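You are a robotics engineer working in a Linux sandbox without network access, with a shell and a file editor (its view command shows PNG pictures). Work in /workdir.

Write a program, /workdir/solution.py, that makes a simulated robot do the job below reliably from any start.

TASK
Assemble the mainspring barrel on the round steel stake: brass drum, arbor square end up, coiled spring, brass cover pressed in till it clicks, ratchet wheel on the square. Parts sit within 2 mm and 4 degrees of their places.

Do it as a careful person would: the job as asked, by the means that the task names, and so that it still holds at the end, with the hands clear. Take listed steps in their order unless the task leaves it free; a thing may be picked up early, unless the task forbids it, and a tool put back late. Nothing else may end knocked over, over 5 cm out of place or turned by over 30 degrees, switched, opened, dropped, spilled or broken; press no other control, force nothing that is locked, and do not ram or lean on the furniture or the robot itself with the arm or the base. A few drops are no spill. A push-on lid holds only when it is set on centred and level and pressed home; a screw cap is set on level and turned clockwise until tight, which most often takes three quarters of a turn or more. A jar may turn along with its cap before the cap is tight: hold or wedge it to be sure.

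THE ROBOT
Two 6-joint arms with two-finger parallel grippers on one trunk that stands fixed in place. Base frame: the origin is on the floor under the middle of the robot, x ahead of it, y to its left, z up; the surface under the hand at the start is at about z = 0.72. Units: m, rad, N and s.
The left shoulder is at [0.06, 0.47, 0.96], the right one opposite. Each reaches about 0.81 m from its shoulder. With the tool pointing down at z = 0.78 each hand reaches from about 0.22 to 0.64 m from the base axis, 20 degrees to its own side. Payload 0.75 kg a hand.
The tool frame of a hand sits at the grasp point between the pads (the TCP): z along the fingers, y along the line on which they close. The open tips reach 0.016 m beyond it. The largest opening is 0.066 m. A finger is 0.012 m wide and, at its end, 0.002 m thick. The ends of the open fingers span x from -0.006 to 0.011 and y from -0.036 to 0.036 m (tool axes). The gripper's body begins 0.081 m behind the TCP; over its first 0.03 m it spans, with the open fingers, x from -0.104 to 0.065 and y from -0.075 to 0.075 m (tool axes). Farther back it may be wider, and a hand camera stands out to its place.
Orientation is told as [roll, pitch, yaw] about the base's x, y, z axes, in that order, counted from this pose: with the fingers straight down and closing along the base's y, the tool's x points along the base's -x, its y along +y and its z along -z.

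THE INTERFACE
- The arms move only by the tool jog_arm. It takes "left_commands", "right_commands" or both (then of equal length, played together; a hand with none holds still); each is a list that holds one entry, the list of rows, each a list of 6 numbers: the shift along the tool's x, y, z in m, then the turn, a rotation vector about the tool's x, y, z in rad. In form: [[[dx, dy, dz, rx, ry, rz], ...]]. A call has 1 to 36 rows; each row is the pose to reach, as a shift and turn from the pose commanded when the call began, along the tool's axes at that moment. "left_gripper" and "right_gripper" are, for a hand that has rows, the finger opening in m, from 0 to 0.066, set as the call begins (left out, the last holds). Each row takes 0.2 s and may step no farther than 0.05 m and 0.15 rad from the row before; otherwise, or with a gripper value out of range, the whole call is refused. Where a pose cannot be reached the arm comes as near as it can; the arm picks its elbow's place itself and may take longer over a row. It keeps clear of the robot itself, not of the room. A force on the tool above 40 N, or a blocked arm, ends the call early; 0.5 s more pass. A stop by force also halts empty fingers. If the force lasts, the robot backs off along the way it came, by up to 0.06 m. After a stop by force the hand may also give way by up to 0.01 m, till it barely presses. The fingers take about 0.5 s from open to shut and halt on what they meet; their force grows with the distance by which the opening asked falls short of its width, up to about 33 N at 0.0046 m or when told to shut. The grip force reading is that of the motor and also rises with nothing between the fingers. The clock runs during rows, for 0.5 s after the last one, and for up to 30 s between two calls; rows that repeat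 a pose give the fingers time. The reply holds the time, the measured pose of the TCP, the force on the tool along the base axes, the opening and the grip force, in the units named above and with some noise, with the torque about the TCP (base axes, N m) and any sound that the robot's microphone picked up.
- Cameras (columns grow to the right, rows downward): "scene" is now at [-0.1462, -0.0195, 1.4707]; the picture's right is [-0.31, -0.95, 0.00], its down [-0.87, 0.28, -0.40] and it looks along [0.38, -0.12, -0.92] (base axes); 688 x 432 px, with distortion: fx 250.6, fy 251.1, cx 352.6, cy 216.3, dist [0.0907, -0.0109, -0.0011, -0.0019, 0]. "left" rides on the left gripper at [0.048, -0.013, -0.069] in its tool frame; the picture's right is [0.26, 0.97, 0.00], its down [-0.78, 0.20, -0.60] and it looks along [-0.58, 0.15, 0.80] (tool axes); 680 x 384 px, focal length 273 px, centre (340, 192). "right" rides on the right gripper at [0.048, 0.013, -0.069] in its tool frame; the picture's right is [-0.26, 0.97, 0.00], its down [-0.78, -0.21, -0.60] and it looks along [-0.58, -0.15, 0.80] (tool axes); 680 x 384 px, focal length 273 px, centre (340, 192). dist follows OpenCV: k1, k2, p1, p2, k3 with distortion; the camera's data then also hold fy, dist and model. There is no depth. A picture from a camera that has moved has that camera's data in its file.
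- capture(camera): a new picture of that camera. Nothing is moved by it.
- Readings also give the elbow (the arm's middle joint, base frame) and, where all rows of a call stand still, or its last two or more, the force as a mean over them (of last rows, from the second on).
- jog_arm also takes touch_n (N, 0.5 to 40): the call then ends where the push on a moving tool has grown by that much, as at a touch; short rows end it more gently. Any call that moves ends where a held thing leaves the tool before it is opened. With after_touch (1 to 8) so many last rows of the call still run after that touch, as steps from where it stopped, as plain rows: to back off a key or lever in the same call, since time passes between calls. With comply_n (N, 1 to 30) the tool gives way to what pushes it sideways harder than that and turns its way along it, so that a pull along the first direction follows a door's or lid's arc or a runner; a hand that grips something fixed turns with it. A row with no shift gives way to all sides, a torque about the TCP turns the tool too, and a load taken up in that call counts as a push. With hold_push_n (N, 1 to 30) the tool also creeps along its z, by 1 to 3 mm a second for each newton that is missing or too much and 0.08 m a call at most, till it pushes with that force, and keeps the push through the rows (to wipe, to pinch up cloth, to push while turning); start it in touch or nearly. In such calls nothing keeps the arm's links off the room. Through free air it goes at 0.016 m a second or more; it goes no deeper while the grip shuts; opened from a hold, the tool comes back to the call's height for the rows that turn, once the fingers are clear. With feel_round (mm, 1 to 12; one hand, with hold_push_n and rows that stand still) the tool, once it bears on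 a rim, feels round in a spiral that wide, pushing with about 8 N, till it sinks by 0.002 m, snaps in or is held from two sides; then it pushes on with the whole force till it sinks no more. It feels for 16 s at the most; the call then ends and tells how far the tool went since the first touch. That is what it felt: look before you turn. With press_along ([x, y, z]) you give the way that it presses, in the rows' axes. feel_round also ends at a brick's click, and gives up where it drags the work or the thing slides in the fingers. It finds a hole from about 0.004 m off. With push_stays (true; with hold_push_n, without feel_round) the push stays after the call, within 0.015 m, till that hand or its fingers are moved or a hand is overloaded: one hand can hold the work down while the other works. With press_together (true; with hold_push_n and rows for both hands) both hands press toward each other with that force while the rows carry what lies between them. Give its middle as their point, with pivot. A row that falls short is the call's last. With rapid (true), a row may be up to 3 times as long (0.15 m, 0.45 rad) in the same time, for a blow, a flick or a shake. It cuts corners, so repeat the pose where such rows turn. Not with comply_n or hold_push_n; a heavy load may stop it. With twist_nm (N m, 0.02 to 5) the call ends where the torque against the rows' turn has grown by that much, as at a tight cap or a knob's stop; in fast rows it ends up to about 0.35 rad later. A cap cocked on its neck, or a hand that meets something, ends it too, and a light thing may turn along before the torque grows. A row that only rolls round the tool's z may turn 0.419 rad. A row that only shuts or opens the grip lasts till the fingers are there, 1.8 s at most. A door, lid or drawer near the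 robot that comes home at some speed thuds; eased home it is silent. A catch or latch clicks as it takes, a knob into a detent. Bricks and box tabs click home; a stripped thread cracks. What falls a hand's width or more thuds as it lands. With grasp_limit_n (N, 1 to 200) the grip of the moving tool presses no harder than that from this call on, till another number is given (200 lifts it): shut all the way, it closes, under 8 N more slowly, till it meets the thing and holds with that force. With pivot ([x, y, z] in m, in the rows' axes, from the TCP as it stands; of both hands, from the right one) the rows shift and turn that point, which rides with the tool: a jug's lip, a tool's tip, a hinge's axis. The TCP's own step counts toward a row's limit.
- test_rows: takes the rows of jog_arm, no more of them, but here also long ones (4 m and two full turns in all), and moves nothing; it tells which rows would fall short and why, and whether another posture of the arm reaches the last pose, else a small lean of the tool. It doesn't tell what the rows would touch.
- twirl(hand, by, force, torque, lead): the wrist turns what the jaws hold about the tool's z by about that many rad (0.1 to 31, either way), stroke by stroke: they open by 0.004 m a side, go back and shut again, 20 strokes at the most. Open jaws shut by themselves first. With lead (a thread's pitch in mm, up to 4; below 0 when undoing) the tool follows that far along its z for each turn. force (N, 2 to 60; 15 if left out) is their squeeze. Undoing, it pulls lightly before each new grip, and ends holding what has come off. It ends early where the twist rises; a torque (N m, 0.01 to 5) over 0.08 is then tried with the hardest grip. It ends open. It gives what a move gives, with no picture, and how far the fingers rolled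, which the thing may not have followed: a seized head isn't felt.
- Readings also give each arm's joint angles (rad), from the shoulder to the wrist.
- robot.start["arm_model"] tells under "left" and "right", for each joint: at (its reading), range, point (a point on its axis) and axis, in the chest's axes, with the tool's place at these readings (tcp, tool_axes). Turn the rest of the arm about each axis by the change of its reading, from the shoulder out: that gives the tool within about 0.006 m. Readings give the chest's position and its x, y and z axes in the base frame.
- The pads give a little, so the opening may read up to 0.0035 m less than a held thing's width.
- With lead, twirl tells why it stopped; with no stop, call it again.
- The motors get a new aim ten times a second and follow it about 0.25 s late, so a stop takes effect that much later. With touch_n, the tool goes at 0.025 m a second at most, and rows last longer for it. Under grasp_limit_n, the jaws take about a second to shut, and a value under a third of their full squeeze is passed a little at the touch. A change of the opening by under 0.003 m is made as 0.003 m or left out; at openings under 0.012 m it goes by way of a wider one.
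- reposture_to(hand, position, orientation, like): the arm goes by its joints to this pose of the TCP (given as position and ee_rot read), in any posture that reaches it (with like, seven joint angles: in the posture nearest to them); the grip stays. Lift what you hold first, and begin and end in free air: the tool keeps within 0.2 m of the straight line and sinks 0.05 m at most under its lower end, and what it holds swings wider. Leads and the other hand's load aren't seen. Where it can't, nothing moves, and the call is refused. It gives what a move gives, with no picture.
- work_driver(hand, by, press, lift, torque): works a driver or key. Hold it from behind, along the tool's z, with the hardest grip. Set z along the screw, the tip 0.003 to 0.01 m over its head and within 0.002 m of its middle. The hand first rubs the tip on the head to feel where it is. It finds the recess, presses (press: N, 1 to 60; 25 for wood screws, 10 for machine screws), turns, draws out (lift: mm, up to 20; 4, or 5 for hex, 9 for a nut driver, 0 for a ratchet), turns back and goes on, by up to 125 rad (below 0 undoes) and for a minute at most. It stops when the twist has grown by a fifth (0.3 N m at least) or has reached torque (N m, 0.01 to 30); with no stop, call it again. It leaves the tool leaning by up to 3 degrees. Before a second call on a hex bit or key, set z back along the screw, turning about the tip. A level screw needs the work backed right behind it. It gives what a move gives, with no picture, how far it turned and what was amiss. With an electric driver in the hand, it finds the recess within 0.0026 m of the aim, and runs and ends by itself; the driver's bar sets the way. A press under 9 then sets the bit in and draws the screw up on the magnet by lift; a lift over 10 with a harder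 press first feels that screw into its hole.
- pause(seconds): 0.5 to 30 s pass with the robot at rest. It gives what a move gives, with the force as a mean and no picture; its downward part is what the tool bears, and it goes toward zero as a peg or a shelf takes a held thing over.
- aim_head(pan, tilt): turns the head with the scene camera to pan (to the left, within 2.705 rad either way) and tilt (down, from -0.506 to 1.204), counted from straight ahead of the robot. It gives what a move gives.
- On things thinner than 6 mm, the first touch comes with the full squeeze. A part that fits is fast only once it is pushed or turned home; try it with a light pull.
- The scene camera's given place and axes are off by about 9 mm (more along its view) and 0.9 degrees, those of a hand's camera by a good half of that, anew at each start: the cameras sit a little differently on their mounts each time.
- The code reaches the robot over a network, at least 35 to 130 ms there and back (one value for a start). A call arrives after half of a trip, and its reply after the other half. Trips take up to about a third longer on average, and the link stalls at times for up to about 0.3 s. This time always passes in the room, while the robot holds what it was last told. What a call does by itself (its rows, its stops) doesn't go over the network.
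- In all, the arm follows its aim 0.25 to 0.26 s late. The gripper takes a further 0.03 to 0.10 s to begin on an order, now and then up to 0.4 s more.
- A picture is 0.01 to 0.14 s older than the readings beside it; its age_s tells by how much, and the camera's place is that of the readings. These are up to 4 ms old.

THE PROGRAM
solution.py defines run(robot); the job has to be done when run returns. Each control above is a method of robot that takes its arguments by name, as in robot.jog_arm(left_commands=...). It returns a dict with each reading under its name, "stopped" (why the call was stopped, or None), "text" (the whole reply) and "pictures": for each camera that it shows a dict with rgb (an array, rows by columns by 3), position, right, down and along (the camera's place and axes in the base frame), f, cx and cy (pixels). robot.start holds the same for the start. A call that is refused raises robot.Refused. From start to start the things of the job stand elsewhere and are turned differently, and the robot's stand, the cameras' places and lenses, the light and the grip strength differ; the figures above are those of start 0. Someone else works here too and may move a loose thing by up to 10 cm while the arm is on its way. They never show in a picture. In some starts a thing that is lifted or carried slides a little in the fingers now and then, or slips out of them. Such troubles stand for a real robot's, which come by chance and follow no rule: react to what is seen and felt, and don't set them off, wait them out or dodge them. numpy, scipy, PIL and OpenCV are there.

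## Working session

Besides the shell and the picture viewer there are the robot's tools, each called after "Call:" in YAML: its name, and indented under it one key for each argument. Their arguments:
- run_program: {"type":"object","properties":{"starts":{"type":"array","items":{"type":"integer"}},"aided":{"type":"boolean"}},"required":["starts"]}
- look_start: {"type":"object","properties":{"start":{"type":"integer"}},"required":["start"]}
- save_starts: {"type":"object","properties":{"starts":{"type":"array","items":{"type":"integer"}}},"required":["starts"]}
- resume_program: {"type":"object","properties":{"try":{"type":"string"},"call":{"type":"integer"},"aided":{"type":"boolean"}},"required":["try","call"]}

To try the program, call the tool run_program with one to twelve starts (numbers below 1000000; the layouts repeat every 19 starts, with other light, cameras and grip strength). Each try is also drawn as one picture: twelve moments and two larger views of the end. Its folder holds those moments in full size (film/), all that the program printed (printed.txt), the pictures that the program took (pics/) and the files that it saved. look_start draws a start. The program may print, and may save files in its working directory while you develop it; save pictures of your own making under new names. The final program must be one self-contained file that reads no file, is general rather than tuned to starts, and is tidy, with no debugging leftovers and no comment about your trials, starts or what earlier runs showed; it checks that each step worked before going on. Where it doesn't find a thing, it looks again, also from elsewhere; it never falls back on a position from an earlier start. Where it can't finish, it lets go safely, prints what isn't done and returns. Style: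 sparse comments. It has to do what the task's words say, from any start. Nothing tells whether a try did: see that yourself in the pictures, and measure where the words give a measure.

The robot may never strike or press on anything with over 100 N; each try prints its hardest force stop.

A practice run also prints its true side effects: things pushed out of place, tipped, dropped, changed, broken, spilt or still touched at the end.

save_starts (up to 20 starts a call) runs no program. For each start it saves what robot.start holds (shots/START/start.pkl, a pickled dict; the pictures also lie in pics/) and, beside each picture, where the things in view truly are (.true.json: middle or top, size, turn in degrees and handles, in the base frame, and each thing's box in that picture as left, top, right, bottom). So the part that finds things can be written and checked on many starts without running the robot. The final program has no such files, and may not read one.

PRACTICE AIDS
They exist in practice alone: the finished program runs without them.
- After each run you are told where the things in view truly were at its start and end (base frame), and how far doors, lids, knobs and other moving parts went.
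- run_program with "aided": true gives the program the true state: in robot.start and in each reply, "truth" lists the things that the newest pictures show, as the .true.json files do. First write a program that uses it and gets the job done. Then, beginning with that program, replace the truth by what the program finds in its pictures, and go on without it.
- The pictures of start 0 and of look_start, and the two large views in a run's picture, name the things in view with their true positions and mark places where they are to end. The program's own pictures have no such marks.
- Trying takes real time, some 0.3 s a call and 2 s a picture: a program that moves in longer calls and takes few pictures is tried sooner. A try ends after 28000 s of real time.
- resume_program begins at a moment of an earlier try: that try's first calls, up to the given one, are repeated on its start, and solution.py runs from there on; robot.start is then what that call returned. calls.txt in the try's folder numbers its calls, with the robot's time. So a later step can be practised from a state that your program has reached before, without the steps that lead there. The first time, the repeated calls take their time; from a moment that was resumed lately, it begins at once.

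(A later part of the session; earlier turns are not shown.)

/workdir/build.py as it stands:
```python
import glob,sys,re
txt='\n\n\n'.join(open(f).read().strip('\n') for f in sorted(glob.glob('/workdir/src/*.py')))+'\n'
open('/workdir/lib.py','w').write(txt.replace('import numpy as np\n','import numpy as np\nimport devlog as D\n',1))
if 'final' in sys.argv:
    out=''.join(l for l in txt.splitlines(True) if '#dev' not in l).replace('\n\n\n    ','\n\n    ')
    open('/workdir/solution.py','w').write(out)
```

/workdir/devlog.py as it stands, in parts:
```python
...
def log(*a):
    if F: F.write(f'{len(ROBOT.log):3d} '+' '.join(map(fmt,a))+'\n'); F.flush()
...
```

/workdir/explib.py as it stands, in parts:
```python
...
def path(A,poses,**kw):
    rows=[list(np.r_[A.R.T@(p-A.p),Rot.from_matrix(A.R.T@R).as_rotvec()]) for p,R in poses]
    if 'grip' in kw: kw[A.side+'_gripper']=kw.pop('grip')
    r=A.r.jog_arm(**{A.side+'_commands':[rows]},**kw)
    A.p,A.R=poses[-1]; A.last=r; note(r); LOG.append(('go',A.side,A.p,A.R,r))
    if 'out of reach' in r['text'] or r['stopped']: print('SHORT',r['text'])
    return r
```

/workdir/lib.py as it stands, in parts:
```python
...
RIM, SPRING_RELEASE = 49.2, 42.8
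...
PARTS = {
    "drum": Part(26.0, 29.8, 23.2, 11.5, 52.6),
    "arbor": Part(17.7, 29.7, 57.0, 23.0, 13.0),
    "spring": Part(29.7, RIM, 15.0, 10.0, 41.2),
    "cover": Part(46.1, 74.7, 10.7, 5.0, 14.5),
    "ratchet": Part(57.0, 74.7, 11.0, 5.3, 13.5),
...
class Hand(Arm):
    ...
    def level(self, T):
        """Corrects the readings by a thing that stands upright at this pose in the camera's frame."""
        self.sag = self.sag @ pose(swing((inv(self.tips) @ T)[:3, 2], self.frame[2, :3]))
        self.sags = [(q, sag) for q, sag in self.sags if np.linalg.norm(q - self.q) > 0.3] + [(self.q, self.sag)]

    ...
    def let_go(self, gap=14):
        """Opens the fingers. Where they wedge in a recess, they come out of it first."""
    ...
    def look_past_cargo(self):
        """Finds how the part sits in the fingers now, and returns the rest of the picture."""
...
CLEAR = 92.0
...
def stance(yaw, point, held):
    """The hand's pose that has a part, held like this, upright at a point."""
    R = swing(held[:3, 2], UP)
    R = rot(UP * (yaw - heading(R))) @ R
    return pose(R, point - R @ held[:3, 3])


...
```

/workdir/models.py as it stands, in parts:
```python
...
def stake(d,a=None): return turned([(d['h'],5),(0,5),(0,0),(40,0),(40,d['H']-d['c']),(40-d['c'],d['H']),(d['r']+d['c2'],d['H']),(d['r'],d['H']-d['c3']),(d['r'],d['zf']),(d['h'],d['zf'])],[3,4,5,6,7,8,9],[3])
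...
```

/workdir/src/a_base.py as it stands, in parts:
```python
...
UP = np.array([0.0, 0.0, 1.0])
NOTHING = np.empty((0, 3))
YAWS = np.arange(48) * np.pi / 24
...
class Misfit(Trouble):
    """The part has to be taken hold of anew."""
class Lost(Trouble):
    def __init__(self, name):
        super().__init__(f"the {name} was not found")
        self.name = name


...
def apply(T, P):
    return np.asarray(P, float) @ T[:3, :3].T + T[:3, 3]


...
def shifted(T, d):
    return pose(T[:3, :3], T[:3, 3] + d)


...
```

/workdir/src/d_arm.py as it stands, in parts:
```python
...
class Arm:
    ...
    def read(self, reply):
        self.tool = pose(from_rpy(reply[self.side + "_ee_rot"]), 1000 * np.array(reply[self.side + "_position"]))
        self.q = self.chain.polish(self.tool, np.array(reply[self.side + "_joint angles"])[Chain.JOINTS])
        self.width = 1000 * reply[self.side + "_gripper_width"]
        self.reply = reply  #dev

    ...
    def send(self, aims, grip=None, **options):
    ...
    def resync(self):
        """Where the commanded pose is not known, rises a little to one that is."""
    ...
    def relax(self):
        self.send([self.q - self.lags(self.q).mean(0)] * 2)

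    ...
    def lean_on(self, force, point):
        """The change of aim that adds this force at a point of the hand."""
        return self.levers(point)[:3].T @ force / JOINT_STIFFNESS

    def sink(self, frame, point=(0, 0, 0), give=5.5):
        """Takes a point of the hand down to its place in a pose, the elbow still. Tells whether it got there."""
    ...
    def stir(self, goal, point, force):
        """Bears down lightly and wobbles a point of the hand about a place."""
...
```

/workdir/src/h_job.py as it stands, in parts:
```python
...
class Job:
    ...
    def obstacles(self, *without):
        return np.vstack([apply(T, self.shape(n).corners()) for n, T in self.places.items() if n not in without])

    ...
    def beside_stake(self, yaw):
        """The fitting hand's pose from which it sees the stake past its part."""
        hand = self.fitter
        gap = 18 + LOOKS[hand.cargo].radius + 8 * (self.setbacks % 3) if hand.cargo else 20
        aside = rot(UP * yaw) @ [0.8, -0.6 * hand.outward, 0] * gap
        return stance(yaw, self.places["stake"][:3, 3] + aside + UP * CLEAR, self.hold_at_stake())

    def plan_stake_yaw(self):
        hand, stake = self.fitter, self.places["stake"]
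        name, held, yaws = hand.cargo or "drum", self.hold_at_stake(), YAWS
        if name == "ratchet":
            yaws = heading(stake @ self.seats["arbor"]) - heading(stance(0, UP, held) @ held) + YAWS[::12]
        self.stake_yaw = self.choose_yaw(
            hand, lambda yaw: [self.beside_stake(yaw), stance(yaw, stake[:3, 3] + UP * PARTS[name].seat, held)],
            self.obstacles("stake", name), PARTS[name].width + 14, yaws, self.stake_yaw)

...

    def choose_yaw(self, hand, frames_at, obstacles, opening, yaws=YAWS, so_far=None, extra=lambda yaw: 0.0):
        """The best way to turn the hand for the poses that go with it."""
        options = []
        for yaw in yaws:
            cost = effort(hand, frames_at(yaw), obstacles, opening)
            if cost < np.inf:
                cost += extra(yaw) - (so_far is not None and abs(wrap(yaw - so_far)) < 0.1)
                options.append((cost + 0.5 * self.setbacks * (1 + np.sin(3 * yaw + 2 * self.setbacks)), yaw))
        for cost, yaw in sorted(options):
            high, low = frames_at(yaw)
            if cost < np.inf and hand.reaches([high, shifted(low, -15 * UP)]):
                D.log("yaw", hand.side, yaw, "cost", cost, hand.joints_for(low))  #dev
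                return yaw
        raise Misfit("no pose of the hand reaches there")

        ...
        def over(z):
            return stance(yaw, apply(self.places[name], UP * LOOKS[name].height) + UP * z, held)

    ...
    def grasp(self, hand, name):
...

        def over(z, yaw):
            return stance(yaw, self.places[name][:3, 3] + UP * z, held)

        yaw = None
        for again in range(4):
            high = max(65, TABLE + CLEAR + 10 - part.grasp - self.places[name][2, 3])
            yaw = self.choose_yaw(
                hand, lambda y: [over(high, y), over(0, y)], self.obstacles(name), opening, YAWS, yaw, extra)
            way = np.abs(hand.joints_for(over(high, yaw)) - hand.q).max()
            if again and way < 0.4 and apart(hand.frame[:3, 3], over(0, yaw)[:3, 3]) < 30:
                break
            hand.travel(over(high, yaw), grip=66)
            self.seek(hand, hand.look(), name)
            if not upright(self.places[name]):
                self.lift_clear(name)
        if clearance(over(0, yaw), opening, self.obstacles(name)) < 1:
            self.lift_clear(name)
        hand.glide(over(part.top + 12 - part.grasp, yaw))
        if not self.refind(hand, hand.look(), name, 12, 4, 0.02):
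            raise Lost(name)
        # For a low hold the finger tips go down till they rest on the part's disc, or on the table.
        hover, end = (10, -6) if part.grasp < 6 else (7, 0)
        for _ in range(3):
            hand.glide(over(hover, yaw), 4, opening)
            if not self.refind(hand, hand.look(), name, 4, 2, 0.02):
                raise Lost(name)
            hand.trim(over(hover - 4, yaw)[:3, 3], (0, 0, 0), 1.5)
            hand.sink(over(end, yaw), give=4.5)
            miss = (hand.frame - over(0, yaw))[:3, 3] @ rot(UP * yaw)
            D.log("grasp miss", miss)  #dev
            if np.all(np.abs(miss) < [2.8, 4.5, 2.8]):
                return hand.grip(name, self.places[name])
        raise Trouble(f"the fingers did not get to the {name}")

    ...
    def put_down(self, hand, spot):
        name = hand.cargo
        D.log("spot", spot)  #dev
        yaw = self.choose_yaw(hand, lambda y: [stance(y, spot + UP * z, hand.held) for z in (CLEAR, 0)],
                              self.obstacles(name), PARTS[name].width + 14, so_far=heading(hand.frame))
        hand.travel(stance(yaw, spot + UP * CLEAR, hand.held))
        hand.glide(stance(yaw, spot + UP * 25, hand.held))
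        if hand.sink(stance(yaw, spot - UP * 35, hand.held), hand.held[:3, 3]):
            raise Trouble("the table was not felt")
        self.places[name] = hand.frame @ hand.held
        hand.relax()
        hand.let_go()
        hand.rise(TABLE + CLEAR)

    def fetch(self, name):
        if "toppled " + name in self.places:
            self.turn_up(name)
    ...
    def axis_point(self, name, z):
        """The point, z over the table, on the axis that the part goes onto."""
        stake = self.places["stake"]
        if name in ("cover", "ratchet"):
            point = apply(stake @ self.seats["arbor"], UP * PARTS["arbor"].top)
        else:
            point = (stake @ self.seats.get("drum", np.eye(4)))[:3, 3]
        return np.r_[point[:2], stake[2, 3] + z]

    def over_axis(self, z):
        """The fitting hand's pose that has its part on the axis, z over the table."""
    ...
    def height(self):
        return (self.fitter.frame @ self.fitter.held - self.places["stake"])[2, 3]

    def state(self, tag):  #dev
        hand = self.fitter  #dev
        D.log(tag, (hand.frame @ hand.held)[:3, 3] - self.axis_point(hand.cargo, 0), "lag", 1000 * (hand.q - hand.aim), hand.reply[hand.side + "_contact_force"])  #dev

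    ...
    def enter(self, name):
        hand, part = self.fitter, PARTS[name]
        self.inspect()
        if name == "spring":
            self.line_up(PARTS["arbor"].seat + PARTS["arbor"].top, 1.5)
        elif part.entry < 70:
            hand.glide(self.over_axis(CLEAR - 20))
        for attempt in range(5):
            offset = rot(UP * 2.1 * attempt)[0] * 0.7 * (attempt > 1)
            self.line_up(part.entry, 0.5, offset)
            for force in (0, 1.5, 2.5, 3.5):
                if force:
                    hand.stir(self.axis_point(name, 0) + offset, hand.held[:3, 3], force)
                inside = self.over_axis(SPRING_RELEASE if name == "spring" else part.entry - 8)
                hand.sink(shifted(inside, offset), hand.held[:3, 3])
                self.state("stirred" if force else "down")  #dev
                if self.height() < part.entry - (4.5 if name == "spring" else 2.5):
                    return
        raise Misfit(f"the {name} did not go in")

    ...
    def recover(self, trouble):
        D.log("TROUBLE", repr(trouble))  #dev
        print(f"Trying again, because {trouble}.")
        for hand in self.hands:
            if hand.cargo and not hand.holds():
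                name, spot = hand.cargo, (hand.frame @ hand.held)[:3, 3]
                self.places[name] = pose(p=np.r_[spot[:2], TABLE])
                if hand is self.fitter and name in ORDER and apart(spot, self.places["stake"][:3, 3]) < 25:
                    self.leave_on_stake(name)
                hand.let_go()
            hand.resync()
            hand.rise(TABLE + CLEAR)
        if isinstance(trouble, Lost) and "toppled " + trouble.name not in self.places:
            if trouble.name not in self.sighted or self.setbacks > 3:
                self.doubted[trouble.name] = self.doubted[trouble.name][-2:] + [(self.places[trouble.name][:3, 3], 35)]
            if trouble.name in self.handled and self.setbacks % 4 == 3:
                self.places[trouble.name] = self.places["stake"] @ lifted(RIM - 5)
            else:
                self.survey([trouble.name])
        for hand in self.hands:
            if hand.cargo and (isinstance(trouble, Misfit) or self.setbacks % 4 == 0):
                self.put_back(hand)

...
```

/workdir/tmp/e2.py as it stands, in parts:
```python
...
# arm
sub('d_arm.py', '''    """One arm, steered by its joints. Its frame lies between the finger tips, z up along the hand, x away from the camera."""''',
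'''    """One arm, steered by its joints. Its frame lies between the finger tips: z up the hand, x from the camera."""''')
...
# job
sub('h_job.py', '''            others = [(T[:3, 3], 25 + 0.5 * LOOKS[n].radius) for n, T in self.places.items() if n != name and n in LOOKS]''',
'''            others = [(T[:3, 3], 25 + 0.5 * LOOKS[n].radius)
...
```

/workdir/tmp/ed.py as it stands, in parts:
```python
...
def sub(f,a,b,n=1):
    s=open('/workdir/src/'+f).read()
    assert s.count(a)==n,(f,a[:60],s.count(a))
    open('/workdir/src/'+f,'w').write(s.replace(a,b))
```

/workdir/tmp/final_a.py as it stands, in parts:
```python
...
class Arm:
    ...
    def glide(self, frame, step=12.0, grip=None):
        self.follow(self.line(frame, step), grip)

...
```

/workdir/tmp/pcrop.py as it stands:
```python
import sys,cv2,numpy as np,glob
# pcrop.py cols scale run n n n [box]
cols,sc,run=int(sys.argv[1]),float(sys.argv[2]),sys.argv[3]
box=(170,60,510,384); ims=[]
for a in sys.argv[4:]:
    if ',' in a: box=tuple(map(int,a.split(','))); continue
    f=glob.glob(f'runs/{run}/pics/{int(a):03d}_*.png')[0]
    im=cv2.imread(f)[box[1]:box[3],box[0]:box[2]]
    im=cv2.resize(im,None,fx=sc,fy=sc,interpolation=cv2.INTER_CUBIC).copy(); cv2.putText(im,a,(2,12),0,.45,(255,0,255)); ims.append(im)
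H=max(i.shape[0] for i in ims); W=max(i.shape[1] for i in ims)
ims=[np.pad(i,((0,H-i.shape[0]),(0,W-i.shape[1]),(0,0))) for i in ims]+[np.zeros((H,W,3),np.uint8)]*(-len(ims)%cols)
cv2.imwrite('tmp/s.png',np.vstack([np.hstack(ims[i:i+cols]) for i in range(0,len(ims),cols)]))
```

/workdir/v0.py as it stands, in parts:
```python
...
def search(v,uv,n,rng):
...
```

Call:
resume_program:
  try: "048_start200"
  call: 92
  aided: true

```text
start 200: the program ran to its end; ended at 129 s after 1 calls; force stops 0; side effects: wb arbor is still touched; picture: runs/054_start200/film.png
truly, at the start (base frame, m): toothed barrel drum middle [0.499, 0.107, 0.731], turned 75.0 degrees; barrel arbor middle [0.412, 0.192, 0.758], turned -80.0 degrees; coiled mainspring middle [0.48, -0.199, 0.727], turned 126.0 degrees; ratchet wheel middle [0.452, -0.096, 0.726], turned -6.0 degrees; barrel cover middle [0.573, -0.094, 0.725], turned 116.0 degrees; arbor block middle [0.412, 0.192, 0.731], turned -80.0 degrees; round steel stake middle [0.52, 0.0, 0.735], turned -90.0 degrees; socket switch middle [0.678, -0.016, 0.751], turned to -12.0 degrees (shut -12.0, open 12.0); solder reel middle [0.645, 0.105, 0.732], turned 90.0 degrees
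truly, at the end (base frame, m): toothed barrel drum middle [0.521, -0.001, 0.757], turned 113.0 degrees; barrel arbor middle [0.522, -0.002, 0.779], turned -30.0 degrees; coiled mainspring middle [0.48, -0.199, 0.727], turned 126.0 degrees; ratchet wheel middle [0.452, -0.096, 0.726], turned -6.0 degrees; barrel cover middle [0.573, -0.094, 0.725], turned 116.0 degrees; round steel stake middle [0.52, 0.0, 0.735], turned -90.0 degrees; socket switch middle [0.678, -0.016, 0.751], turned to -12.0 degrees (shut -12.0, open 12.0); arbor block middle [0.413, 0.192, 0.731], turned -80.0 degrees; steel parts tray middle [0.66, 0.225, 0.729], turned 92.0 degrees; orange lighter middle [0.823, -0.164, 0.725], turned -174.0 degrees; tub lid middle [0.638, -0.725, 0.756], turned 90.0 degrees; black screw tub middle [0.638, -0.725, 0.739], turned 90.0 degrees
truly, parts that move: socket switch turns from -12 (shut) to 12 (open) degrees: -12 at the start, -12 to -12 on the way, -12 at the end
{'left_position': [0.5158, 0.0053, 0.7812], 'left_ee_rot': [-0.025, 0.494, 1.707], 'left_contact_force': [-3.0, 1.9, 1.0], 'left_wrist_torque': [0.03, 0.07, 0.0], 'left_gripper_width': 0.0124, 'left_finger_force': 32.4, 'left_joint angles': [0.703, 1.059, 0.0, 0.846, 0.4, 0.88, 2.215], 'left_elbow': [0.282, 0.2822, 1.0549]}
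toothed barrel drum [0.521, -0.001, 0.757] 0 113.0 [0.746, 0.769]
barrel arbor [0.522, -0.002, 0.779] 2 -30.0 [0.751, 0.808]
barrel cover [0.573, -0.094, 0.725] 0 116.0 [0.72, 0.731]
round steel stake [0.52, 0.0, 0.735] 0 -90.0 [0.72, 0.75]
```

```bash
cd /workdir; cat > tmp/entst.py <<'EOF'
import glob,re,numpy as np,collections
from lib import PARTS
S=collections.defaultdict(list)
for f in sorted(glob.glob('runs/0[234]*/log.txt')):
    if int(f.split('/')[1][:3]) not in (27,34,39,44,45,46,49): continue
    part=None; seq=None
    for l in open(f):
        w=l.split()
        if '=====' in l: part=w[2]
        if len(w)>2 and w[1] in('down','stirred','end'):
            v=np.array(list(map(float,re.search(r'\[(.*?)\]',l).group(1).split())))
            if w[1]=='down': seq=[]; S[part].append((f.split('/')[1],w[0],seq))
            seq.append((w[1],v))
for p in S:
    n=collections.Counter(sum(k=='stirred' for k,v in s[2]) for s in S[p])
    ne=collections.Counter(sum(k=='end' for k,v in s[2]) for s in S[p])
    print(p,len(S[p]),'stirs',dict(n),'ends',dict(ne))
    for run,c,seq in S[p]:
        if any(k=='stirred' for k,v in seq) and (p=='arbor' or sum(k=='stirred' for k,v in seq)>1):
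            print('   ',run,c,' '.join('%s%.1f/%.1f'%(k[0],np.hypot(*v[:2]),v[2]-PARTS[p].entry) for k,v in seq))
    print('   single stir misses',sorted(round(np.hypot(*seq[0][1][:2]),1) for r,c,seq in S[p] if sum(k=='stirred' for k,v in seq)==1))
EOF
PYTHONPATH=. python3 tmp/entst.py | sed 's/np.float64(\([0-9.]*\))/\1/g'
```

```text
Traceback (most recent call last):
  File "/workdir/tmp/entst.py", line 2, in <module>
    from lib import PARTS
  File "/workdir/lib.py", line 7, in <module>
    import cv2
ModuleNotFoundError: No module named 'cv2'
```

```bash
cd /workdir; sed -i '1i import sys; sys.path.insert(0,"/workdir")' tmp/entst.py; python3 tmp/entst.py | sed 's/np.float64(\([0-9.]*\))/\1/g'
```

```text
drum 74 stirs {0: 68, 1: 6} ends {1: 74}
   single stir misses [1.0, 1.5, 2.0, 2.2, 2.4, 2.8]
arbor 73 stirs {0: 70, 1: 3} ends {1: 71, 2: 2}
    027_start95 107 d1.6/-2.3 s2.7/-11.2 e1.4/-13.2
    039_start139 145 d3.2/-1.1 s2.9/-9.7 e2.6/-11.3
    044_start151 104 d1.9/-1.5 s1.9/-8.6 e0.7/-12.2
   single stir misses [1.6, 1.9, 3.2]
spring 73 stirs {0: 71, 1: 2} ends {1: 73}
   single stir misses [1.4, 2.5]
cover 71 stirs {0: 70, 1: 1} ends {1: 70, 3: 1}
   single stir misses [2.1]
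ratchet 70 stirs {0: 70} ends {1: 70}
   single stir misses []
```

```bash
cd /workdir; grep -n -B22 -A12 reposture runs/048_start193/calls.txt | tail -36 | sed 's/^[0-9]*[-:]//' | tr '\n' ';'; ls runs/048_start193/pics/*.png | xargs -n1 basename | tr '\n' ' '
```

```text
-;216 293.9 s jog_arm;217 295.3 s jog_arm;218 296.6 s jog_arm;219 298.0 s jog_arm;220 299.4 s jog_arm;221 300.7 s jog_arm;222 302.1 s jog_arm;223 303.4 s jog_arm;224 304.8 s jog_arm;225 306.1 s jog_arm;226 307.5 s jog_arm;227 308.8 s jog_arm;228 310.2 s jog_arm;229 311.4 s jog_arm;230 312.6 s jog_arm;231 313.7 s jog_arm;232 314.9 s jog_arm;233 316.0 s jog_arm;234 317.2 s jog_arm;235 318.3 s jog_arm;236 319.5 s jog_arm;237 321.0 s jog_arm;238 321.8 s reposture_to;239 323.8 s jog_arm;240 325.1 s jog_arm;241 325.3 s test_rows;242 327.1 s jog_arm;243 327.1 s capture;244 333.3 s jog_arm;245 333.4 s capture;246 334.9 s jog_arm;247 335.9 s jog_arm;248 336.9 s jog_arm;249 337.8 s jog_arm;250 339.2 s jog_arm;000_left.png 000_right.png 000_scene.png 005_left.png 007_left.png 012_right.png 014_right.png 016_scene.png 020_left.png 023_left.png 025_left.png 028_left.png 031_left.png 035_left.png 037_left.png 048_left.png 052_left.png 056_left.png 076_left.png 080_left.png 084_left.png 086_left.png 095_left.png 098_left.png 102_left.png 123_left.png 133_left.png 136_left.png 138_left.png 146_left.png 150_left.png 152_left.png 158_left.png 174_left.png 179_right.png 182_right.png 184_right.png 199_right.png 222_left.png 225_left.png 227_left.png 240_left.png 243_left.png 246_left.png 278_left.png 280_left.png 307_left.png 312_right.png 315_right.png 317_right.png 331_right.png 355_left.png 358_left.png 360_left.png 372_left.png 375_left.png 377_left.png 399_left.png 
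```

```bash
cd /workdir; cat > tmp/prst.py <<'EOF'
import glob,re,numpy as np,collections
rows=[]
for f in sorted(glob.glob('runs/0[234]*/log.txt')):
    if int(f.split('/')[1][:3]) not in (27,34,39,44,45,46,49): continue
    P=[]
    for l in open(f):
        w=l.split()
        if len(w)>2 and w[1]=='press':
            g=re.findall(r'\[(.*?)\]',l); P.append((np.array(g[0].split(),float),np.array(g[2].split(','),float)))
    if P: rows.append((max(np.linalg.norm(p[1]) for p in P),f.split('/')[1],len(P),max(p[1][2] for p in P),P[-1][1],P[-1][0]))
rows.sort(key=lambda r:-r[0])
for r in rows[:8]: print('%.1f'%r[0],*r[1:])
print(np.percentile([r[0] for r in rows],[5,25,50,75,95]),collections.Counter(r[2] for r in rows))
EOF
python3 tmp/prst.py; python3 tmp/pcrop.py 3 1.1 048_start193 246 278 280
```

```text
34.8 046_start177 9 25.8 [ 17.1 -15.9  25.8] [-0.9  3.  45.2]
32.3 046_start181 8 23.8 [ 14.4 -16.5  23.8] [-1.1  1.7 46.2]
27.4 046_start178 5 26.5 [-4.4  5.6 26.5] [ 0.2 -0.7 45.4]
25.8 049_start200 7 21.0 [ 11.  -10.2  21. ] [-1.1 -0.  45.5]
24.5 034_start129 4 22.6 [ 0.5 -1.4 22.6] [ 1.1  0.2 46.1]
24.3 039_start143 5 19.5 [  9.9 -10.6  19.5] [-0.1 -0.8 46. ]
23.5 045_start168 4 20.4 [-3.9  6.2 20.4] [ 0.6  0.1 45.9]
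23.5 044_start155 4 21.7 [-3.7  8.1 21.7] [ 1.   0.2 46.3]
[16.43633035 18.22833057 20.05716829 21.70318506 25.15081378] Counter({4: 28, 3: 18, 5: 15, 6: 4, 2: 3, 9: 1, 8: 1, 7: 1})
```

View /workdir/tmp/s.png

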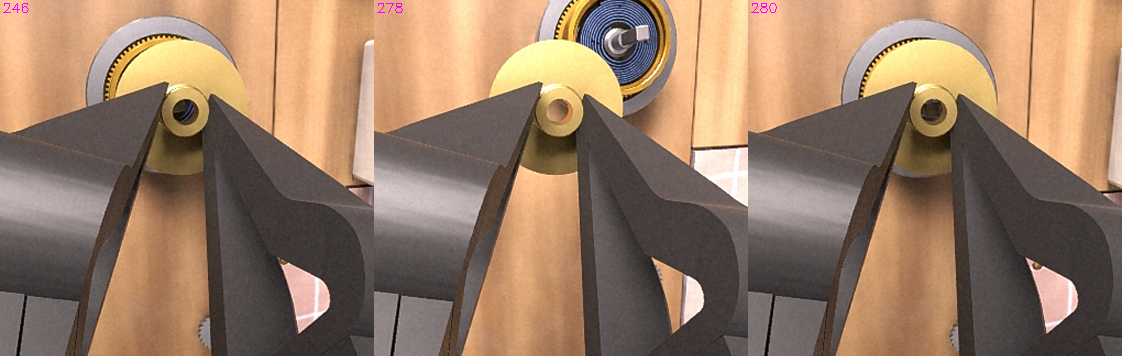

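Call:
resume_program:
  try: "048_start193"
  call: 236
  aided: true

```text
start 193: the program ran to its end; ended at 320 s after 1 calls; force stops 0; side effects: wb cover is still touched; picture: runs/055_start193/film.png
truly, at the start (base frame, m): toothed barrel drum middle [0.292, 0.165, 0.731], turned 74.0 degrees; barrel arbor middle [0.341, 0.284, 0.758], turned -65.0 degrees; coiled mainspring middle [0.337, -0.02, 0.727], turned 67.0 degrees; ratchet wheel middle [0.455, -0.07, 0.726], turned 89.0 degrees; barrel cover middle [0.461, -0.194, 0.725], turned 161.0 degrees; round steel stake middle [0.42, 0.1, 0.735], turned -90.0 degrees; arbor block middle [0.341, 0.284, 0.731], turned -65.0 degrees; solder reel middle [0.545, 0.205, 0.732], turned 90.0 degrees; socket switch middle [0.578, 0.084, 0.751], turned to -12.0 degrees (shut -12.0, open 12.0); steel parts tray middle [0.56, 0.325, 0.729], turned 92.0 degrees; lighter button middle [0.687, -0.062, 0.725], slid to -0.0 (shut 0.0, open 0.004)
truly, at the end (base frame, m): toothed barrel drum middle [0.42, 0.1, 0.757], turned 67.0 degrees; barrel arbor middle [0.421, 0.098, 0.766], turned -83.0 degrees; ratchet wheel middle [0.455, -0.07, 0.726], turned 89.0 degrees; barrel cover middle [0.421, 0.098, 0.773], turned -84.0 degrees; round steel stake middle [0.42, 0.1, 0.735], turned -90.0 degrees; socket switch middle [0.578, 0.084, 0.751], turned to -12.0 degrees (shut -12.0, open 12.0); solder reel middle [0.545, 0.205, 0.732], turned 90.0 degrees; arbor block middle [0.341, 0.284, 0.731], turned -65.0 degrees; steel parts tray middle [0.56, 0.325, 0.729], turned 92.0 degrees; soldering iron rest middle [0.67, 0.23, 0.736], turned 90.0 degrees; lighter button middle [0.687, -0.062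, 0.725], slid to -0.0 (shut 0.0, open 0.004); tub lid middle [0.538, -0.625, 0.756], turned 90.0 degrees; black screw tub middle [0.538, -0.625, 0.739], turned 90.0 degrees; orange lighter middle [0.723, -0.064, 0.725], turned -174.0 degrees
truly, parts that move: socket switch turns from -12 (shut) to 12 (open) degrees: -12 at the start, -12 to -12 on the way, -12 at the end; lighter button slides from 0 (shut) to 4 (open) mm: -0 at the start, -0 to -0 on the way, -0 at the end
{'left_position': [0.4211, 0.0926, 0.7877], 'left_ee_rot': [0.033, 0.462, -1.789], 'left_contact_force': [1.9, 1.6, 37.3], 'left_wrist_torque': [0.5, -0.27, 0.01], 'left_gripper_width': 0.0143, 'left_finger_force': 26.8, 'left_joint angles': [0.944, 1.03, 0.0, 0.873, -0.365, 1.538, -0.787], 'left_elbow': [0.229, 0.237, 1.0642]}
toothed barrel drum [0.42, 0.1, 0.757] 0 67.0 [0.746, 0.769]
barrel arbor [0.421, 0.098, 0.766] 3 -83.0 [0.737, 0.795]
barrel cover [0.421, 0.098, 0.773] 4 -84.0 [0.765, 0.781]
round steel stake [0.42, 0.1, 0.735] 0 -90.0 [0.72, 0.75]
```

Call:
resume_program:
  try: "048_start200"
  call: 100
  aided: true

```text
start 200: the program ran to its end; ended at 146 s after 1 calls; force stops 0; side effects: wb arbor is still touched; picture: runs/056_start200/film.png
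truly, at the start (base frame, m): toothed barrel drum middle [0.499, 0.107, 0.731], turned 75.0 degrees; barrel arbor middle [0.412, 0.192, 0.758], turned -80.0 degrees; coiled mainspring middle [0.48, -0.199, 0.727], turned 126.0 degrees; ratchet wheel middle [0.452, -0.096, 0.726], turned -6.0 degrees; barrel cover middle [0.573, -0.094, 0.725], turned 116.0 degrees; arbor block middle [0.412, 0.192, 0.731], turned -80.0 degrees; round steel stake middle [0.52, 0.0, 0.735], turned -90.0 degrees; socket switch middle [0.678, -0.016, 0.751], turned to -12.0 degrees (shut -12.0, open 12.0); solder reel middle [0.645, 0.105, 0.732], turned 90.0 degrees
truly, at the end (base frame, m): toothed barrel drum middle [0.521, -0.001, 0.757], turned 113.0 degrees; barrel arbor middle [0.524, -0.004, 0.778], turned -31.0 degrees; coiled mainspring middle [0.48, -0.199, 0.727], turned 126.0 degrees; ratchet wheel middle [0.452, -0.096, 0.726], turned -6.0 degrees; barrel cover middle [0.573, -0.094, 0.725], turned 116.0 degrees; round steel stake middle [0.52, 0.0, 0.735], turned -90.0 degrees; socket switch middle [0.678, -0.016, 0.751], turned to -12.0 degrees (shut -12.0, open 12.0); arbor block middle [0.413, 0.192, 0.731], turned -80.0 degrees; steel parts tray middle [0.66, 0.225, 0.729], turned 92.0 degrees; orange lighter middle [0.823, -0.164, 0.725], turned -174.0 degrees; tub lid middle [0.638, -0.725, 0.756], turned 90.0 degrees; black screw tub middle [0.638, -0.725, 0.739], turned 90.0 degrees
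truly, parts that move: socket switch turns from -12 (shut) to 12 (open) degrees: -12 at the start, -12 to -12 on the way, -12 at the end
{'left_position': [0.5174, 0.0034, 0.7789], 'left_ee_rot': [-0.025, 0.503, 1.714], 'left_contact_force': [2.3, -2.3, 9.1], 'left_wrist_torque': [-0.06, 0.09, 0.0], 'left_gripper_width': 0.0123, 'left_finger_force': 32.4, 'left_joint angles': [0.703, 1.07, 0.0, 0.836, 0.403, 0.873, 2.218], 'left_elbow': [0.282, 0.2812, 1.0519]}
toothed barrel drum [0.521, -0.001, 0.757] 0 113.0 [0.746, 0.769]
barrel arbor [0.524, -0.004, 0.778] 3 -31.0 [0.749, 0.807]
barrel cover [0.573, -0.094, 0.725] 0 116.0 [0.72, 0.731]
round steel stake [0.52, 0.0, 0.735] 0 -90.0 [0.72, 0.75]
```

```bash
cd /workdir; cat > tmp/e3.py <<'EOF'
import sys
sys.path.insert(0,'tmp')
from ed import sub
sub('h_job.py','''        if name in ("cover", "ratchet"):
            point = apply(stake @ self.seats["arbor"], UP * PARTS["arbor"].top)''','''        if name in ("cover", "ratchet") and z > 62:
            point = apply(stake @ self.seats["arbor"], UP * PARTS["arbor"].top)''')
sub('h_job.py','''            for force in (0, 1.5, 2.5, 3.5):
                if force:
                    hand.stir(self.axis_point(name, 0) + offset, hand.held[:3, 3], force)
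                inside = self.over_axis(SPRING_RELEASE if name == "spring" else part.entry - 8)
                hand.sink(shifted(inside, offset), hand.held[:3, 3])
                self.state("stirred" if force else "down")  #dev
                if self.height() < part.entry - (4.5 if name == "spring" else 2.5):
                    return
''','''            for stirring in (False, True):
                if stirring:
                    hand.stir(self.axis_point(name, part.entry) + offset, hand.held[:3, 3], 1.5)
                inside = self.over_axis(SPRING_RELEASE if name == "spring" else part.entry - 8)
                hand.sink(shifted(inside, offset), hand.held[:3, 3])
                self.state("stirred" if stirring else "down")  #dev
                if name == "arbor":
                    hand.look_past_cargo()
                if self.height() < part.entry - (4.5 if name == "spring" else 2.5):
                    return
''')
sub('h_job.py','''        hand = self.fitter
        for _ in range(11):
            if hand.snapped:
                return
            step = hand.lean_on(-2.5 * UP, hand.held[:3, 3])
            hand.send([hand.aim + step * s for s in (0.33, 0.67, 1)])
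            self.state("press")  #dev
''','''        """Presses ever harder till the cover clicks. If it is cocked on the rim, eases off and stirs it level."""
        hand = self.fitter
        for steps in (6, 9, 12):
            if steps > 6 and not hand.snapped:
                hand.relax()
                hand.stir(self.axis_point("cover", 0), hand.held[:3, 3], 2.0)
                self.state("eased")  #dev
            for _ in range(steps):
                if hand.snapped or hand.force > 32:
                    break
                step = hand.lean_on(-2.5 * UP, hand.held[:3, 3])
                try:
                    hand.send([hand.aim + step * s for s in (0.33, 0.67, 1)])
                except Trouble:
                    if not hand.snapped:
                        raise
                self.state("press")  #dev
''')
sub('d_arm.py','''        self.reply = reply  #dev''','''        self.force = np.linalg.norm(reply[self.side + "_contact_force"])
        self.reply = reply  #dev''')
sub('h_job.py','''        print(f"Trying again, because {trouble}.")
        for hand in self.hands:
''','''        print(f"Trying again, because {trouble}.")
        stopped = any(hand.astray for hand in self.hands)
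        for hand in self.hands:
''')
sub('h_job.py','''                hand.let_go()
            hand.resync()
''','''                hand.let_go()
            # A stop resets the commanded pose of both arms.
            hand.astray = stopped
            hand.resync()
''')
# out of reach with an empty hand: look again
sub('h_job.py','''    def choose_yaw(self, hand, frames_at, obstacles, opening, yaws=YAWS, so_far=None, extra=lambda yaw: 0.0):
        """The best way to turn the hand for the poses that go with it."""''','''    def choose_yaw(self, hand, name, frames_at, obstacles, opening, yaws=YAWS, so_far=None, extra=lambda yaw: 0.0):
        """The best way to turn the hand at a thing, for the poses that go with it."""''')
sub('h_job.py','''        raise Misfit("no pose of the hand reaches there")''','''        raise Misfit("no pose of the hand reaches there") if hand.cargo else Lost(name)''')
sub('h_job.py','''            hand, lambda yaw: [self.beside_stake(yaw), stance(yaw, stake[:3, 3] + UP * PARTS[name].seat, held)],''',
'''            hand, "stake", lambda y: [self.beside_stake(y), stance(y, stake[:3, 3] + UP * PARTS[name].seat, held)],''')
sub('h_job.py','''                hand, lambda y: [over(high, y), over(0, y)], self.obstacles(name), opening, YAWS, yaw, extra)''',
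'''                hand, name, lambda y: [over(high, y), over(0, y)], self.obstacles(name), opening, YAWS, yaw, extra)''')
sub('h_job.py','''        yaw = self.choose_yaw(
            giver, lambda y: [stance(y, spot, held)] * 2, NOTHING, 0, extra=lambda y: -3 * stance(y, spot, held)[0, 2])''',
'''        yaw = self.choose_yaw(giver, toppled, lambda y: [stance(y, spot, held)] * 2, NOTHING, 0,
                              extra=lambda y: -3 * stance(y, spot, held)[0, 2])''')
sub('h_job.py','''        yaw = self.choose_yaw(hand, lambda y: [stance(y, spot + UP * z, hand.held) for z in (CLEAR, 0)],''',
'''        yaw = self.choose_yaw(hand, name, lambda y: [stance(y, spot + UP * z, hand.held) for z in (CLEAR, 0)],''')
sub('a_base.py','''f"the {name} was not found"''','''f"the {name} was not found within reach"''')
EOF
cp -r src tmp/src_048; python3 tmp/e3.py; grep -n "choose_yaw" src/*.py | wc -l; python3 build.py; cp tmp/sol_dev.py solution.py; python3 -c "import solution; print('ok')"; sed -n '/===== cover/,$p' runs/049_start200/log.txt | grep -v "opened\|  trim\|  sink" | cut -c1-150 | grep -B3 -A1 "TROUBLE" | head -50
```

```text
5
ok
319 spot [420.0 40.0 720.0]
320 yaw right 4.58 cost -0.75 [0.9 1.0 1.1 0.5 0.7 2.2]
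322 TOLD ['stopped in row 7 (right hand): the held thing left the tool; the commanded pose is now the measured one']
322 TROUBLE Trouble('the right arm stopped short: stopped in row 7 (right hand): the held thing left the tool; the commanded pose is now the measured 
328 yaw left 0.79 cost 0.26 [0.7 1.1 0.9 0.6 1.3 1.2]
330 refind cover 1.91 False d [-5.8 8.2 -4.9] sag [-1.1 3.7 2.4] at [409.5 48.4 715.1]
331 yaw left 0.79 cost -0.73 [0.7 1.0 1.0 0.5 1.2 1.2]
333 refind cover 0.09 False d [0.4 0.4 0.1] sag [-1.1 3.7 2.4] at [410.0 48.9 715.2]
333 TROUBLE Lost('the cover was not found')
338 survey cover [364.5 -42.1 720.0] 0.53 (array([371., -36., 725.]), 0, 108.0)
--
361   seat arbor 1.69 [-0.2 0.8 17.7] tilt [0.0 -0.4] spin -61.73 (array([520.,   1., 766.]), 0, -149.0)
361   seat spring 1.47 [0.0 0.0 29.7] tilt [0.0 0.0] spin -0.03 (array([519.,   1., 757.]), 0, 122.0)
362 TOLD ['stopped in row 7 (left hand): the held thing left the tool; the commanded pose is now the measured one']
362 TROUBLE Trouble('the left arm stopped short: stopped in row 7 (left hand): the held thing left the tool; the commanded pose is now the measured on
366 yaw left 1.70 cost 23.57 [0.6 1.1 0.9 0.5 0.8 2.0]
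368 refind stake 1.46 False d [0.2 0.1 0.0] sag [0.2 1.8 3.1] at [514.9 0.0 713.1]
368 refind cover 0.13 False d [23.6 35.0 0.4] sag [0.2 1.8 3.1] at [556.2 65.7 720.4]
368 refind toppled cover 1.63 False d [23.8 35.1 -8.3] sag [0.2 1.8 3.1] at [556.3 65.8 711.7]
368 TROUBLE Trouble('the cover lies another way up')
369 yaw left 1.70 cost 4.17 [0.6 1.1 0.9 0.5 0.8 1.9]
--
412 grasp miss [-0.9 2.0 16.8]
414 refind cover 1.96 False d [0.0 -0.1 -0.8] sag [2.8 3.7 1.4] at [366.8 -45.3 1033.5]
426 grasp miss [0.5 1.0 9.7]
426 TROUBLE Trouble('the fingers did not get to the cover')
428 yaw left 0.92 cost 11.30 [0.9 1.1 1.0 2.5 1.9 -2.1]
--
455 grasp miss [0.7 -0.1 14.2]
457 refind cover 1.80 False d [0.2 -0.2 -1.7] sag [3.1 -2.0 1.6] at [365.4 -42.6 1039.5]
465 grasp miss [0.6 -0.9 8.1]
465 TROUBLE Trouble('the fingers did not get to the cover')
467 yaw left 1.31 cost 12.89 [0.9 1.0 1.3 2.7 1.9 -2.5]
--
500 grasp miss [1.7 -0.6 16.2]
502 refind cover 1.80 False d [0.3 -0.0 0.8] sag [3.3 2.8 1.6] at [367.2 -44.1 1043.7]
512 grasp miss [0.2 0.4 8.0]
512 TROUBLE Trouble('the fingers did not get to the cover')
515 yaw left 0.92 cost 8.86 [0.9 1.1 1.0 2.5 1.9 -2.1]
517 yaw right 5.11 cost 3.05 [0.8 0.4 1.1 0.4 1.5 2.0]
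519 refind cover 0.99 False d [17.5 -5.9 -8.3] sag [2.4 -0.4 1.3] at [367.5 -45.9 1031.7]
519 refind cover 0.99 False d [17.5 -5.9 -8.3] sag [2.4 -0.4 1.3] at [367.5 -45.9 1031.7]
519 TROUBLE Lost('the cover was not found')
519 spot [440.0 80.0 720.0]
```

```bash
cd /workdir; awk '$1>=368 && $1<=426' runs/049_start200/log.txt | grep -v opened | cut -c1-140; awk '$1>=519 && $1<=600' runs/049_start200/log.txt | grep -v "opened\|  trim\|  sink" | cut -c1-140 | head -30
```

```text
368 refind stake 1.46 False d [0.2 0.1 0.0] sag [0.2 1.8 3.1] at [514.9 0.0 713.1]
368 refind cover 0.13 False d [23.6 35.0 0.4] sag [0.2 1.8 3.1] at [556.2 65.7 720.4]
368 refind toppled cover 1.63 False d [23.8 35.1 -8.3] sag [0.2 1.8 3.1] at [556.3 65.8 711.7]
368 TROUBLE Trouble('the cover lies another way up')
369 yaw left 1.70 cost 4.17 [0.6 1.1 0.9 0.5 0.8 1.9]
371 refind stake 1.35 False d [-1.2 -0.7 0.5] sag [0.2 2.5 3.1] at [513.7 -0.7 713.5]
371 refind cover 0.11 False d [-1.1 -1.2 9.3] sag [0.2 2.5 3.1] at [555.2 64.6 721.0]
371 refind toppled cover 1.51 False d [-1.1 -1.2 1.3] sag [0.2 2.5 3.1] at [555.2 64.6 713.0]
372 yaw left 1.70 cost 3.40 [0.6 1.1 0.9 0.5 0.9 1.9]
374 refind toppled cover 1.45 False d [-0.7 -0.7 0.8] sag [0.2 2.5 3.1] at [554.5 63.9 713.8]
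376 refind toppled cover 1.45 False d [0.2 -0.2 -0.3] sag [0.2 2.5 3.1] at [554.6 63.7 713.5]
376   trim [-1.3 -0.2 3.1] lag [-1.7 13.2 10.5 -2.3 4.2 0.8]
377   sink [-0.6 -0.3 13.3] lag [0.5 11.1 4.4 -6.3 14.8 10.5]
378   sink [1.3 -1.0 12.4] lag [0.7 4.3 8.8 -1.8 -2.5 0.4]
379   sink [0.5 -0.6 10.4] lag [0.4 8.0 8.3 -3.9 -0.9 1.6]
380   sink [-0.1 -0.1 8.2] lag [0.2 8.3 6.7 -5.6 9.6 6.5]
381   sink [0.1 -0.1 7.4] lag [-0.1 6.6 3.5 -6.8 13.6 9.1]
382   sink [1.1 -0.7 7.3] lag [-0.2 4.3 4.3 -2.7 5.1 1.5]
383   sink [1.1 -0.7 7.3] lag [-0.5 5.3 2.6 -2.7 7.9 3.4]
384   sink [1.1 -0.4 7.2] lag [-2.1 3.1 8.2 5.5 1.9 2.2]
384 grasp miss [-0.6 -1.0 1.2]
386 gripped 45.30 [-0.3 -3.5 3.7] 33.40
389 yaw left 1.05 cost 10.31 [0.9 1.1 1.0 2.6 1.9 -2.2]
392 yaw right 3.14 cost 2.59 [1.1 0.4 1.1 -0.4 1.5 -2.0]
395 refind cover 1.80 False d [19.0 -7.6 -2.8] sag [1.8 3.8 0.9] at [369.0 -47.6 1037.2]
396 yaw right 3.14 cost 1.89 [1.1 0.4 1.1 -0.3 1.5 -2.1]
398 refind cover 1.97 False d [-1.6 1.9 -1.3] sag [2.2 3.6 1.1] at [367.5 -45.7 1035.9]
400 refind cover 1.84 False d [-0.4 0.8 -0.2] sag [2.2 3.5 1.1] at [367.1 -44.9 1035.8]
400   trim [0.4 -3.8 9.8] lag [-5.7 3.1 4.0 9.0 2.2 -3.1]
401   trim [-0.1 -2.3 8.8] lag [-4.8 4.8 4.7 10.2 10.3 -3.6]
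402   trim [-0.1 -2.1 8.9] lag [-3.4 4.8 4.9 8.2 11.8 -2.6]
403   trim [0.6 -0.6 8.5] lag [-4.1 8.0 1.8 8.0 10.3 -3.5]
404   sink [0.5 -2.2 19.8] lag [-5.3 9.6 5.1 7.7 -4.2 -4.2]
405   sink [0.4 -2.1 19.6] lag [-4.9 8.6 5.7 7.6 3.6 -3.7]
406   sink [-0.2 -1.6 19.7] lag [-3.9 8.5 5.4 9.0 3.8 -2.1]
407   sink [0.2 -0.9 19.5] lag [-3.7 9.7 4.6 8.1 0.7 -3.6]
407 grasp miss [-0.2 0.9 13.5]
409 refind cover 1.90 False d [-0.3 -0.3 -1.5] sag [2.5 3.6 1.2] at [366.8 -45.2 1034.3]
409   trim [0.1 -1.5 8.7] lag [-3.4 6.8 14.6 7.7 -8.2 -2.3]
410   sink [0.9 -0.0 21.6] lag [1.1 10.9 11.9 3.4 -2.6 -4.4]
411   sink [-0.4 -1.7 21.5] lag [-4.8 9.3 9.9 6.1 0.1 -4.2]
412   sink [0.9 -2.0 22.8] lag [-4.4 9.2 5.8 4.2 5.7 -4.5]
412 grasp miss [-0.9 2.0 16.8]
414 refind cover 1.96 False d [0.0 -0.1 -0.8] sag [2.8 3.7 1.4] at [366.8 -45.3 1033.5]
414   trim [-0.1 -1.0 5.2] lag [-4.0 12.9 5.9 3.6 -1.0 -1.2]
415   sink [0.3 -1.3 16.5] lag [2.0 12.1 5.7 1.1 2.9 -3.5]
416   sink [-1.2 -0.6 15.7] lag [-0.5 9.8 6.8 1.0 4.0 2.8]
417   sink [-1.0 -0.5 14.7] lag [5.1 8.0 11.8 0.6 -2.1 1.1]
418   sink [-0.5 -1.4 14.5] lag [3.3 10.0 10.3 1.6 5.8 -0.8]
419   sink [1.4 -0.5 13.6] lag [0.2 8.7 14.4 2.8 -8.1 -2.7]
420   sink [-0.6 -1.5 12.9] lag [-4.1 7.6 18.0 5.4 -4.4 -0.8]
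421   sink [0.5 -0.6 16.0] lag [-3.7 9.8 6.7 7.7 7.5 -0.5]
422   sink [0.6 -0.7 16.0] lag [-3.2 9.0 7.5 5.5 -8.0 -2.5]
423   sink [-0.7 -1.3 14.2] lag [-3.4 9.2 12.2 4.4 -5.2 -3.3]
424   sink [-0.6 -1.0 14.2] lag [-3.2 9.7 10.1 9.9 4.9 -3.5]
425   sink [-0.6 -0.7 15.0] lag [-3.2 8.6 7.4 10.8 3.5 -4.5]
426   sink [-0.5 -1.0 15.7] lag [-3.6 8.5 5.1 10.4 6.2 -3.6]
426 grasp miss [0.5 1.0 9.7]
426 TROUBLE Trouble('the fingers did not get to the cover')
519 refind cover 0.99 False d [17.5 -5.9 -8.3] sag [2.4 -0.4 1.3] at [367.5 -45.9 1031.7]
519 refind cover 0.99 False d [17.5 -5.9 -8.3] sag [2.4 -0.4 1.3] at [367.5 -45.9 1031.7]
519 TROUBLE Lost('the cover was not found')
519 spot [440.0 80.0 720.0]
520 yaw left 0.65 cost 1.38 [0.6 1.2 0.8 0.6 1.4 1.0]
539 yaw right 3.53 cost 8.59 [1.1 1.1 0.9 -0.5 0.7 -2.1]
542 refind cover 0.14 False d [2.2 -17.0 6.6] sag [0.0 -0.1 0.0] at [443.0 61.3 721.3]
542 refind toppled cover 1.82 False d [1.3 -16.4 -1.6] sag [-0.4 -0.4 -0.3] at [442.0 61.9 713.1]
543 yaw right 3.53 cost 7.82 [1.1 1.1 1.0 -0.6 0.7 -2.1]
545 refind toppled cover 1.63 False d [6.1 -0.2 1.4] sag [-0.4 -0.4 -0.3] at [448.1 61.8 714.5]
547 refind toppled cover 1.68 False d [0.4 0.4 0.2] sag [-0.4 -0.4 -0.2] at [448.5 62.2 714.7]
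558 grasp miss [-1.0 -1.3 2.5]
560 gripped 45.40 [-0.7 3.0 4.9] 33.00
563 yaw right 4.97 cost 12.85 [0.9 1.0 1.3 2.7 1.9 -2.5]
566 yaw left 2.75 cost 2.99 [1.1 0.2 1.4 -0.4 1.1 -2.3]
569 refind cover 1.70 False d [-4.2 15.5 -12.1] sag [-3.1 3.6 1.3] at [345.8 55.5 1027.9]
570 yaw left 2.75 cost 1.78 [1.1 0.2 1.4 -0.3 1.1 -2.4]
572 refind cover 1.72 False d [-6.7 -3.4 -1.9] sag [-1.8 1.3 2.1] at [339.0 52.1 1026.1]
574 refind cover 1.59 False d [0.2 -0.6 0.7] sag [-2.5 1.9 1.6] at [339.2 51.5 1026.8]
581 grasp miss [-0.1 0.2 -1.9]
583 gripped 14.90 [1.6 -1.6 3.1] 33.20
589 held cover 1.68 [2.4 -1.2 5.4] tilt [-30.3 -1.7] spin -154.35 w 14.90
590 yaw left 2.75 cost 1.40 [0.9 1.0 1.0 -0.3 0.7 -2.5]
592 held cover 1.64 [2.7 -1.0 5.6] tilt [-28.0 -0.0] spin -154.91 w 14.90
592 refind stake 1.21 False d [5.2 -3.7 5.7] sag [1.7 -0.2 4.1] at [518.9 -4.4 719.2]
592   seat drum 1.83 [-0.1 0.7 25.5] tilt [-0.0 -0.0] spin 112.57 (array([520.,   1., 757.]), 0, -177.0)
592   seat arbor 1.88 [-0.6 1.3 17.5] tilt [-0.1 -0.4] spin -63.24 (array([520.,   1., 766.]), 0, -149.0)
592   seat spring 1.50 [0.0 0.0 29.7] tilt [0.0 0.0] spin -0.18 (array([519.,   1., 757.]), 0, 122.0)
594 held cover 1.83 [2.7 -1.0 5.7] tilt [-28.1 -0.6] spin -154.85 w 14.90
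594 refind stake 1.45 False d [-0.5 2.1 0.2] sag [1.7 -0.1 4.1] at [518.8 -2.7 719.6]
```

```bash
cd /workdir; python3 - <<'EOF'
import sys
sys.path.insert(0,'tmp')
from ed import sub
sub('h_job.py','''        for _ in range(3):
            hand.glide(over(hover, yaw), 4, opening)''','''        for give in (4.5, 6, 7.5):
            hand.glide(over(hover, yaw), 4, opening)''')
sub('h_job.py','''            hand.sink(over(end, yaw), give=4.5)''','''            hand.sink(over(end, yaw), give=give)''')
EOF
python3 build.py; cp tmp/sol_dev.py solution.py; python3 -c "import solution; print('ok')"
```

```text
ok
```

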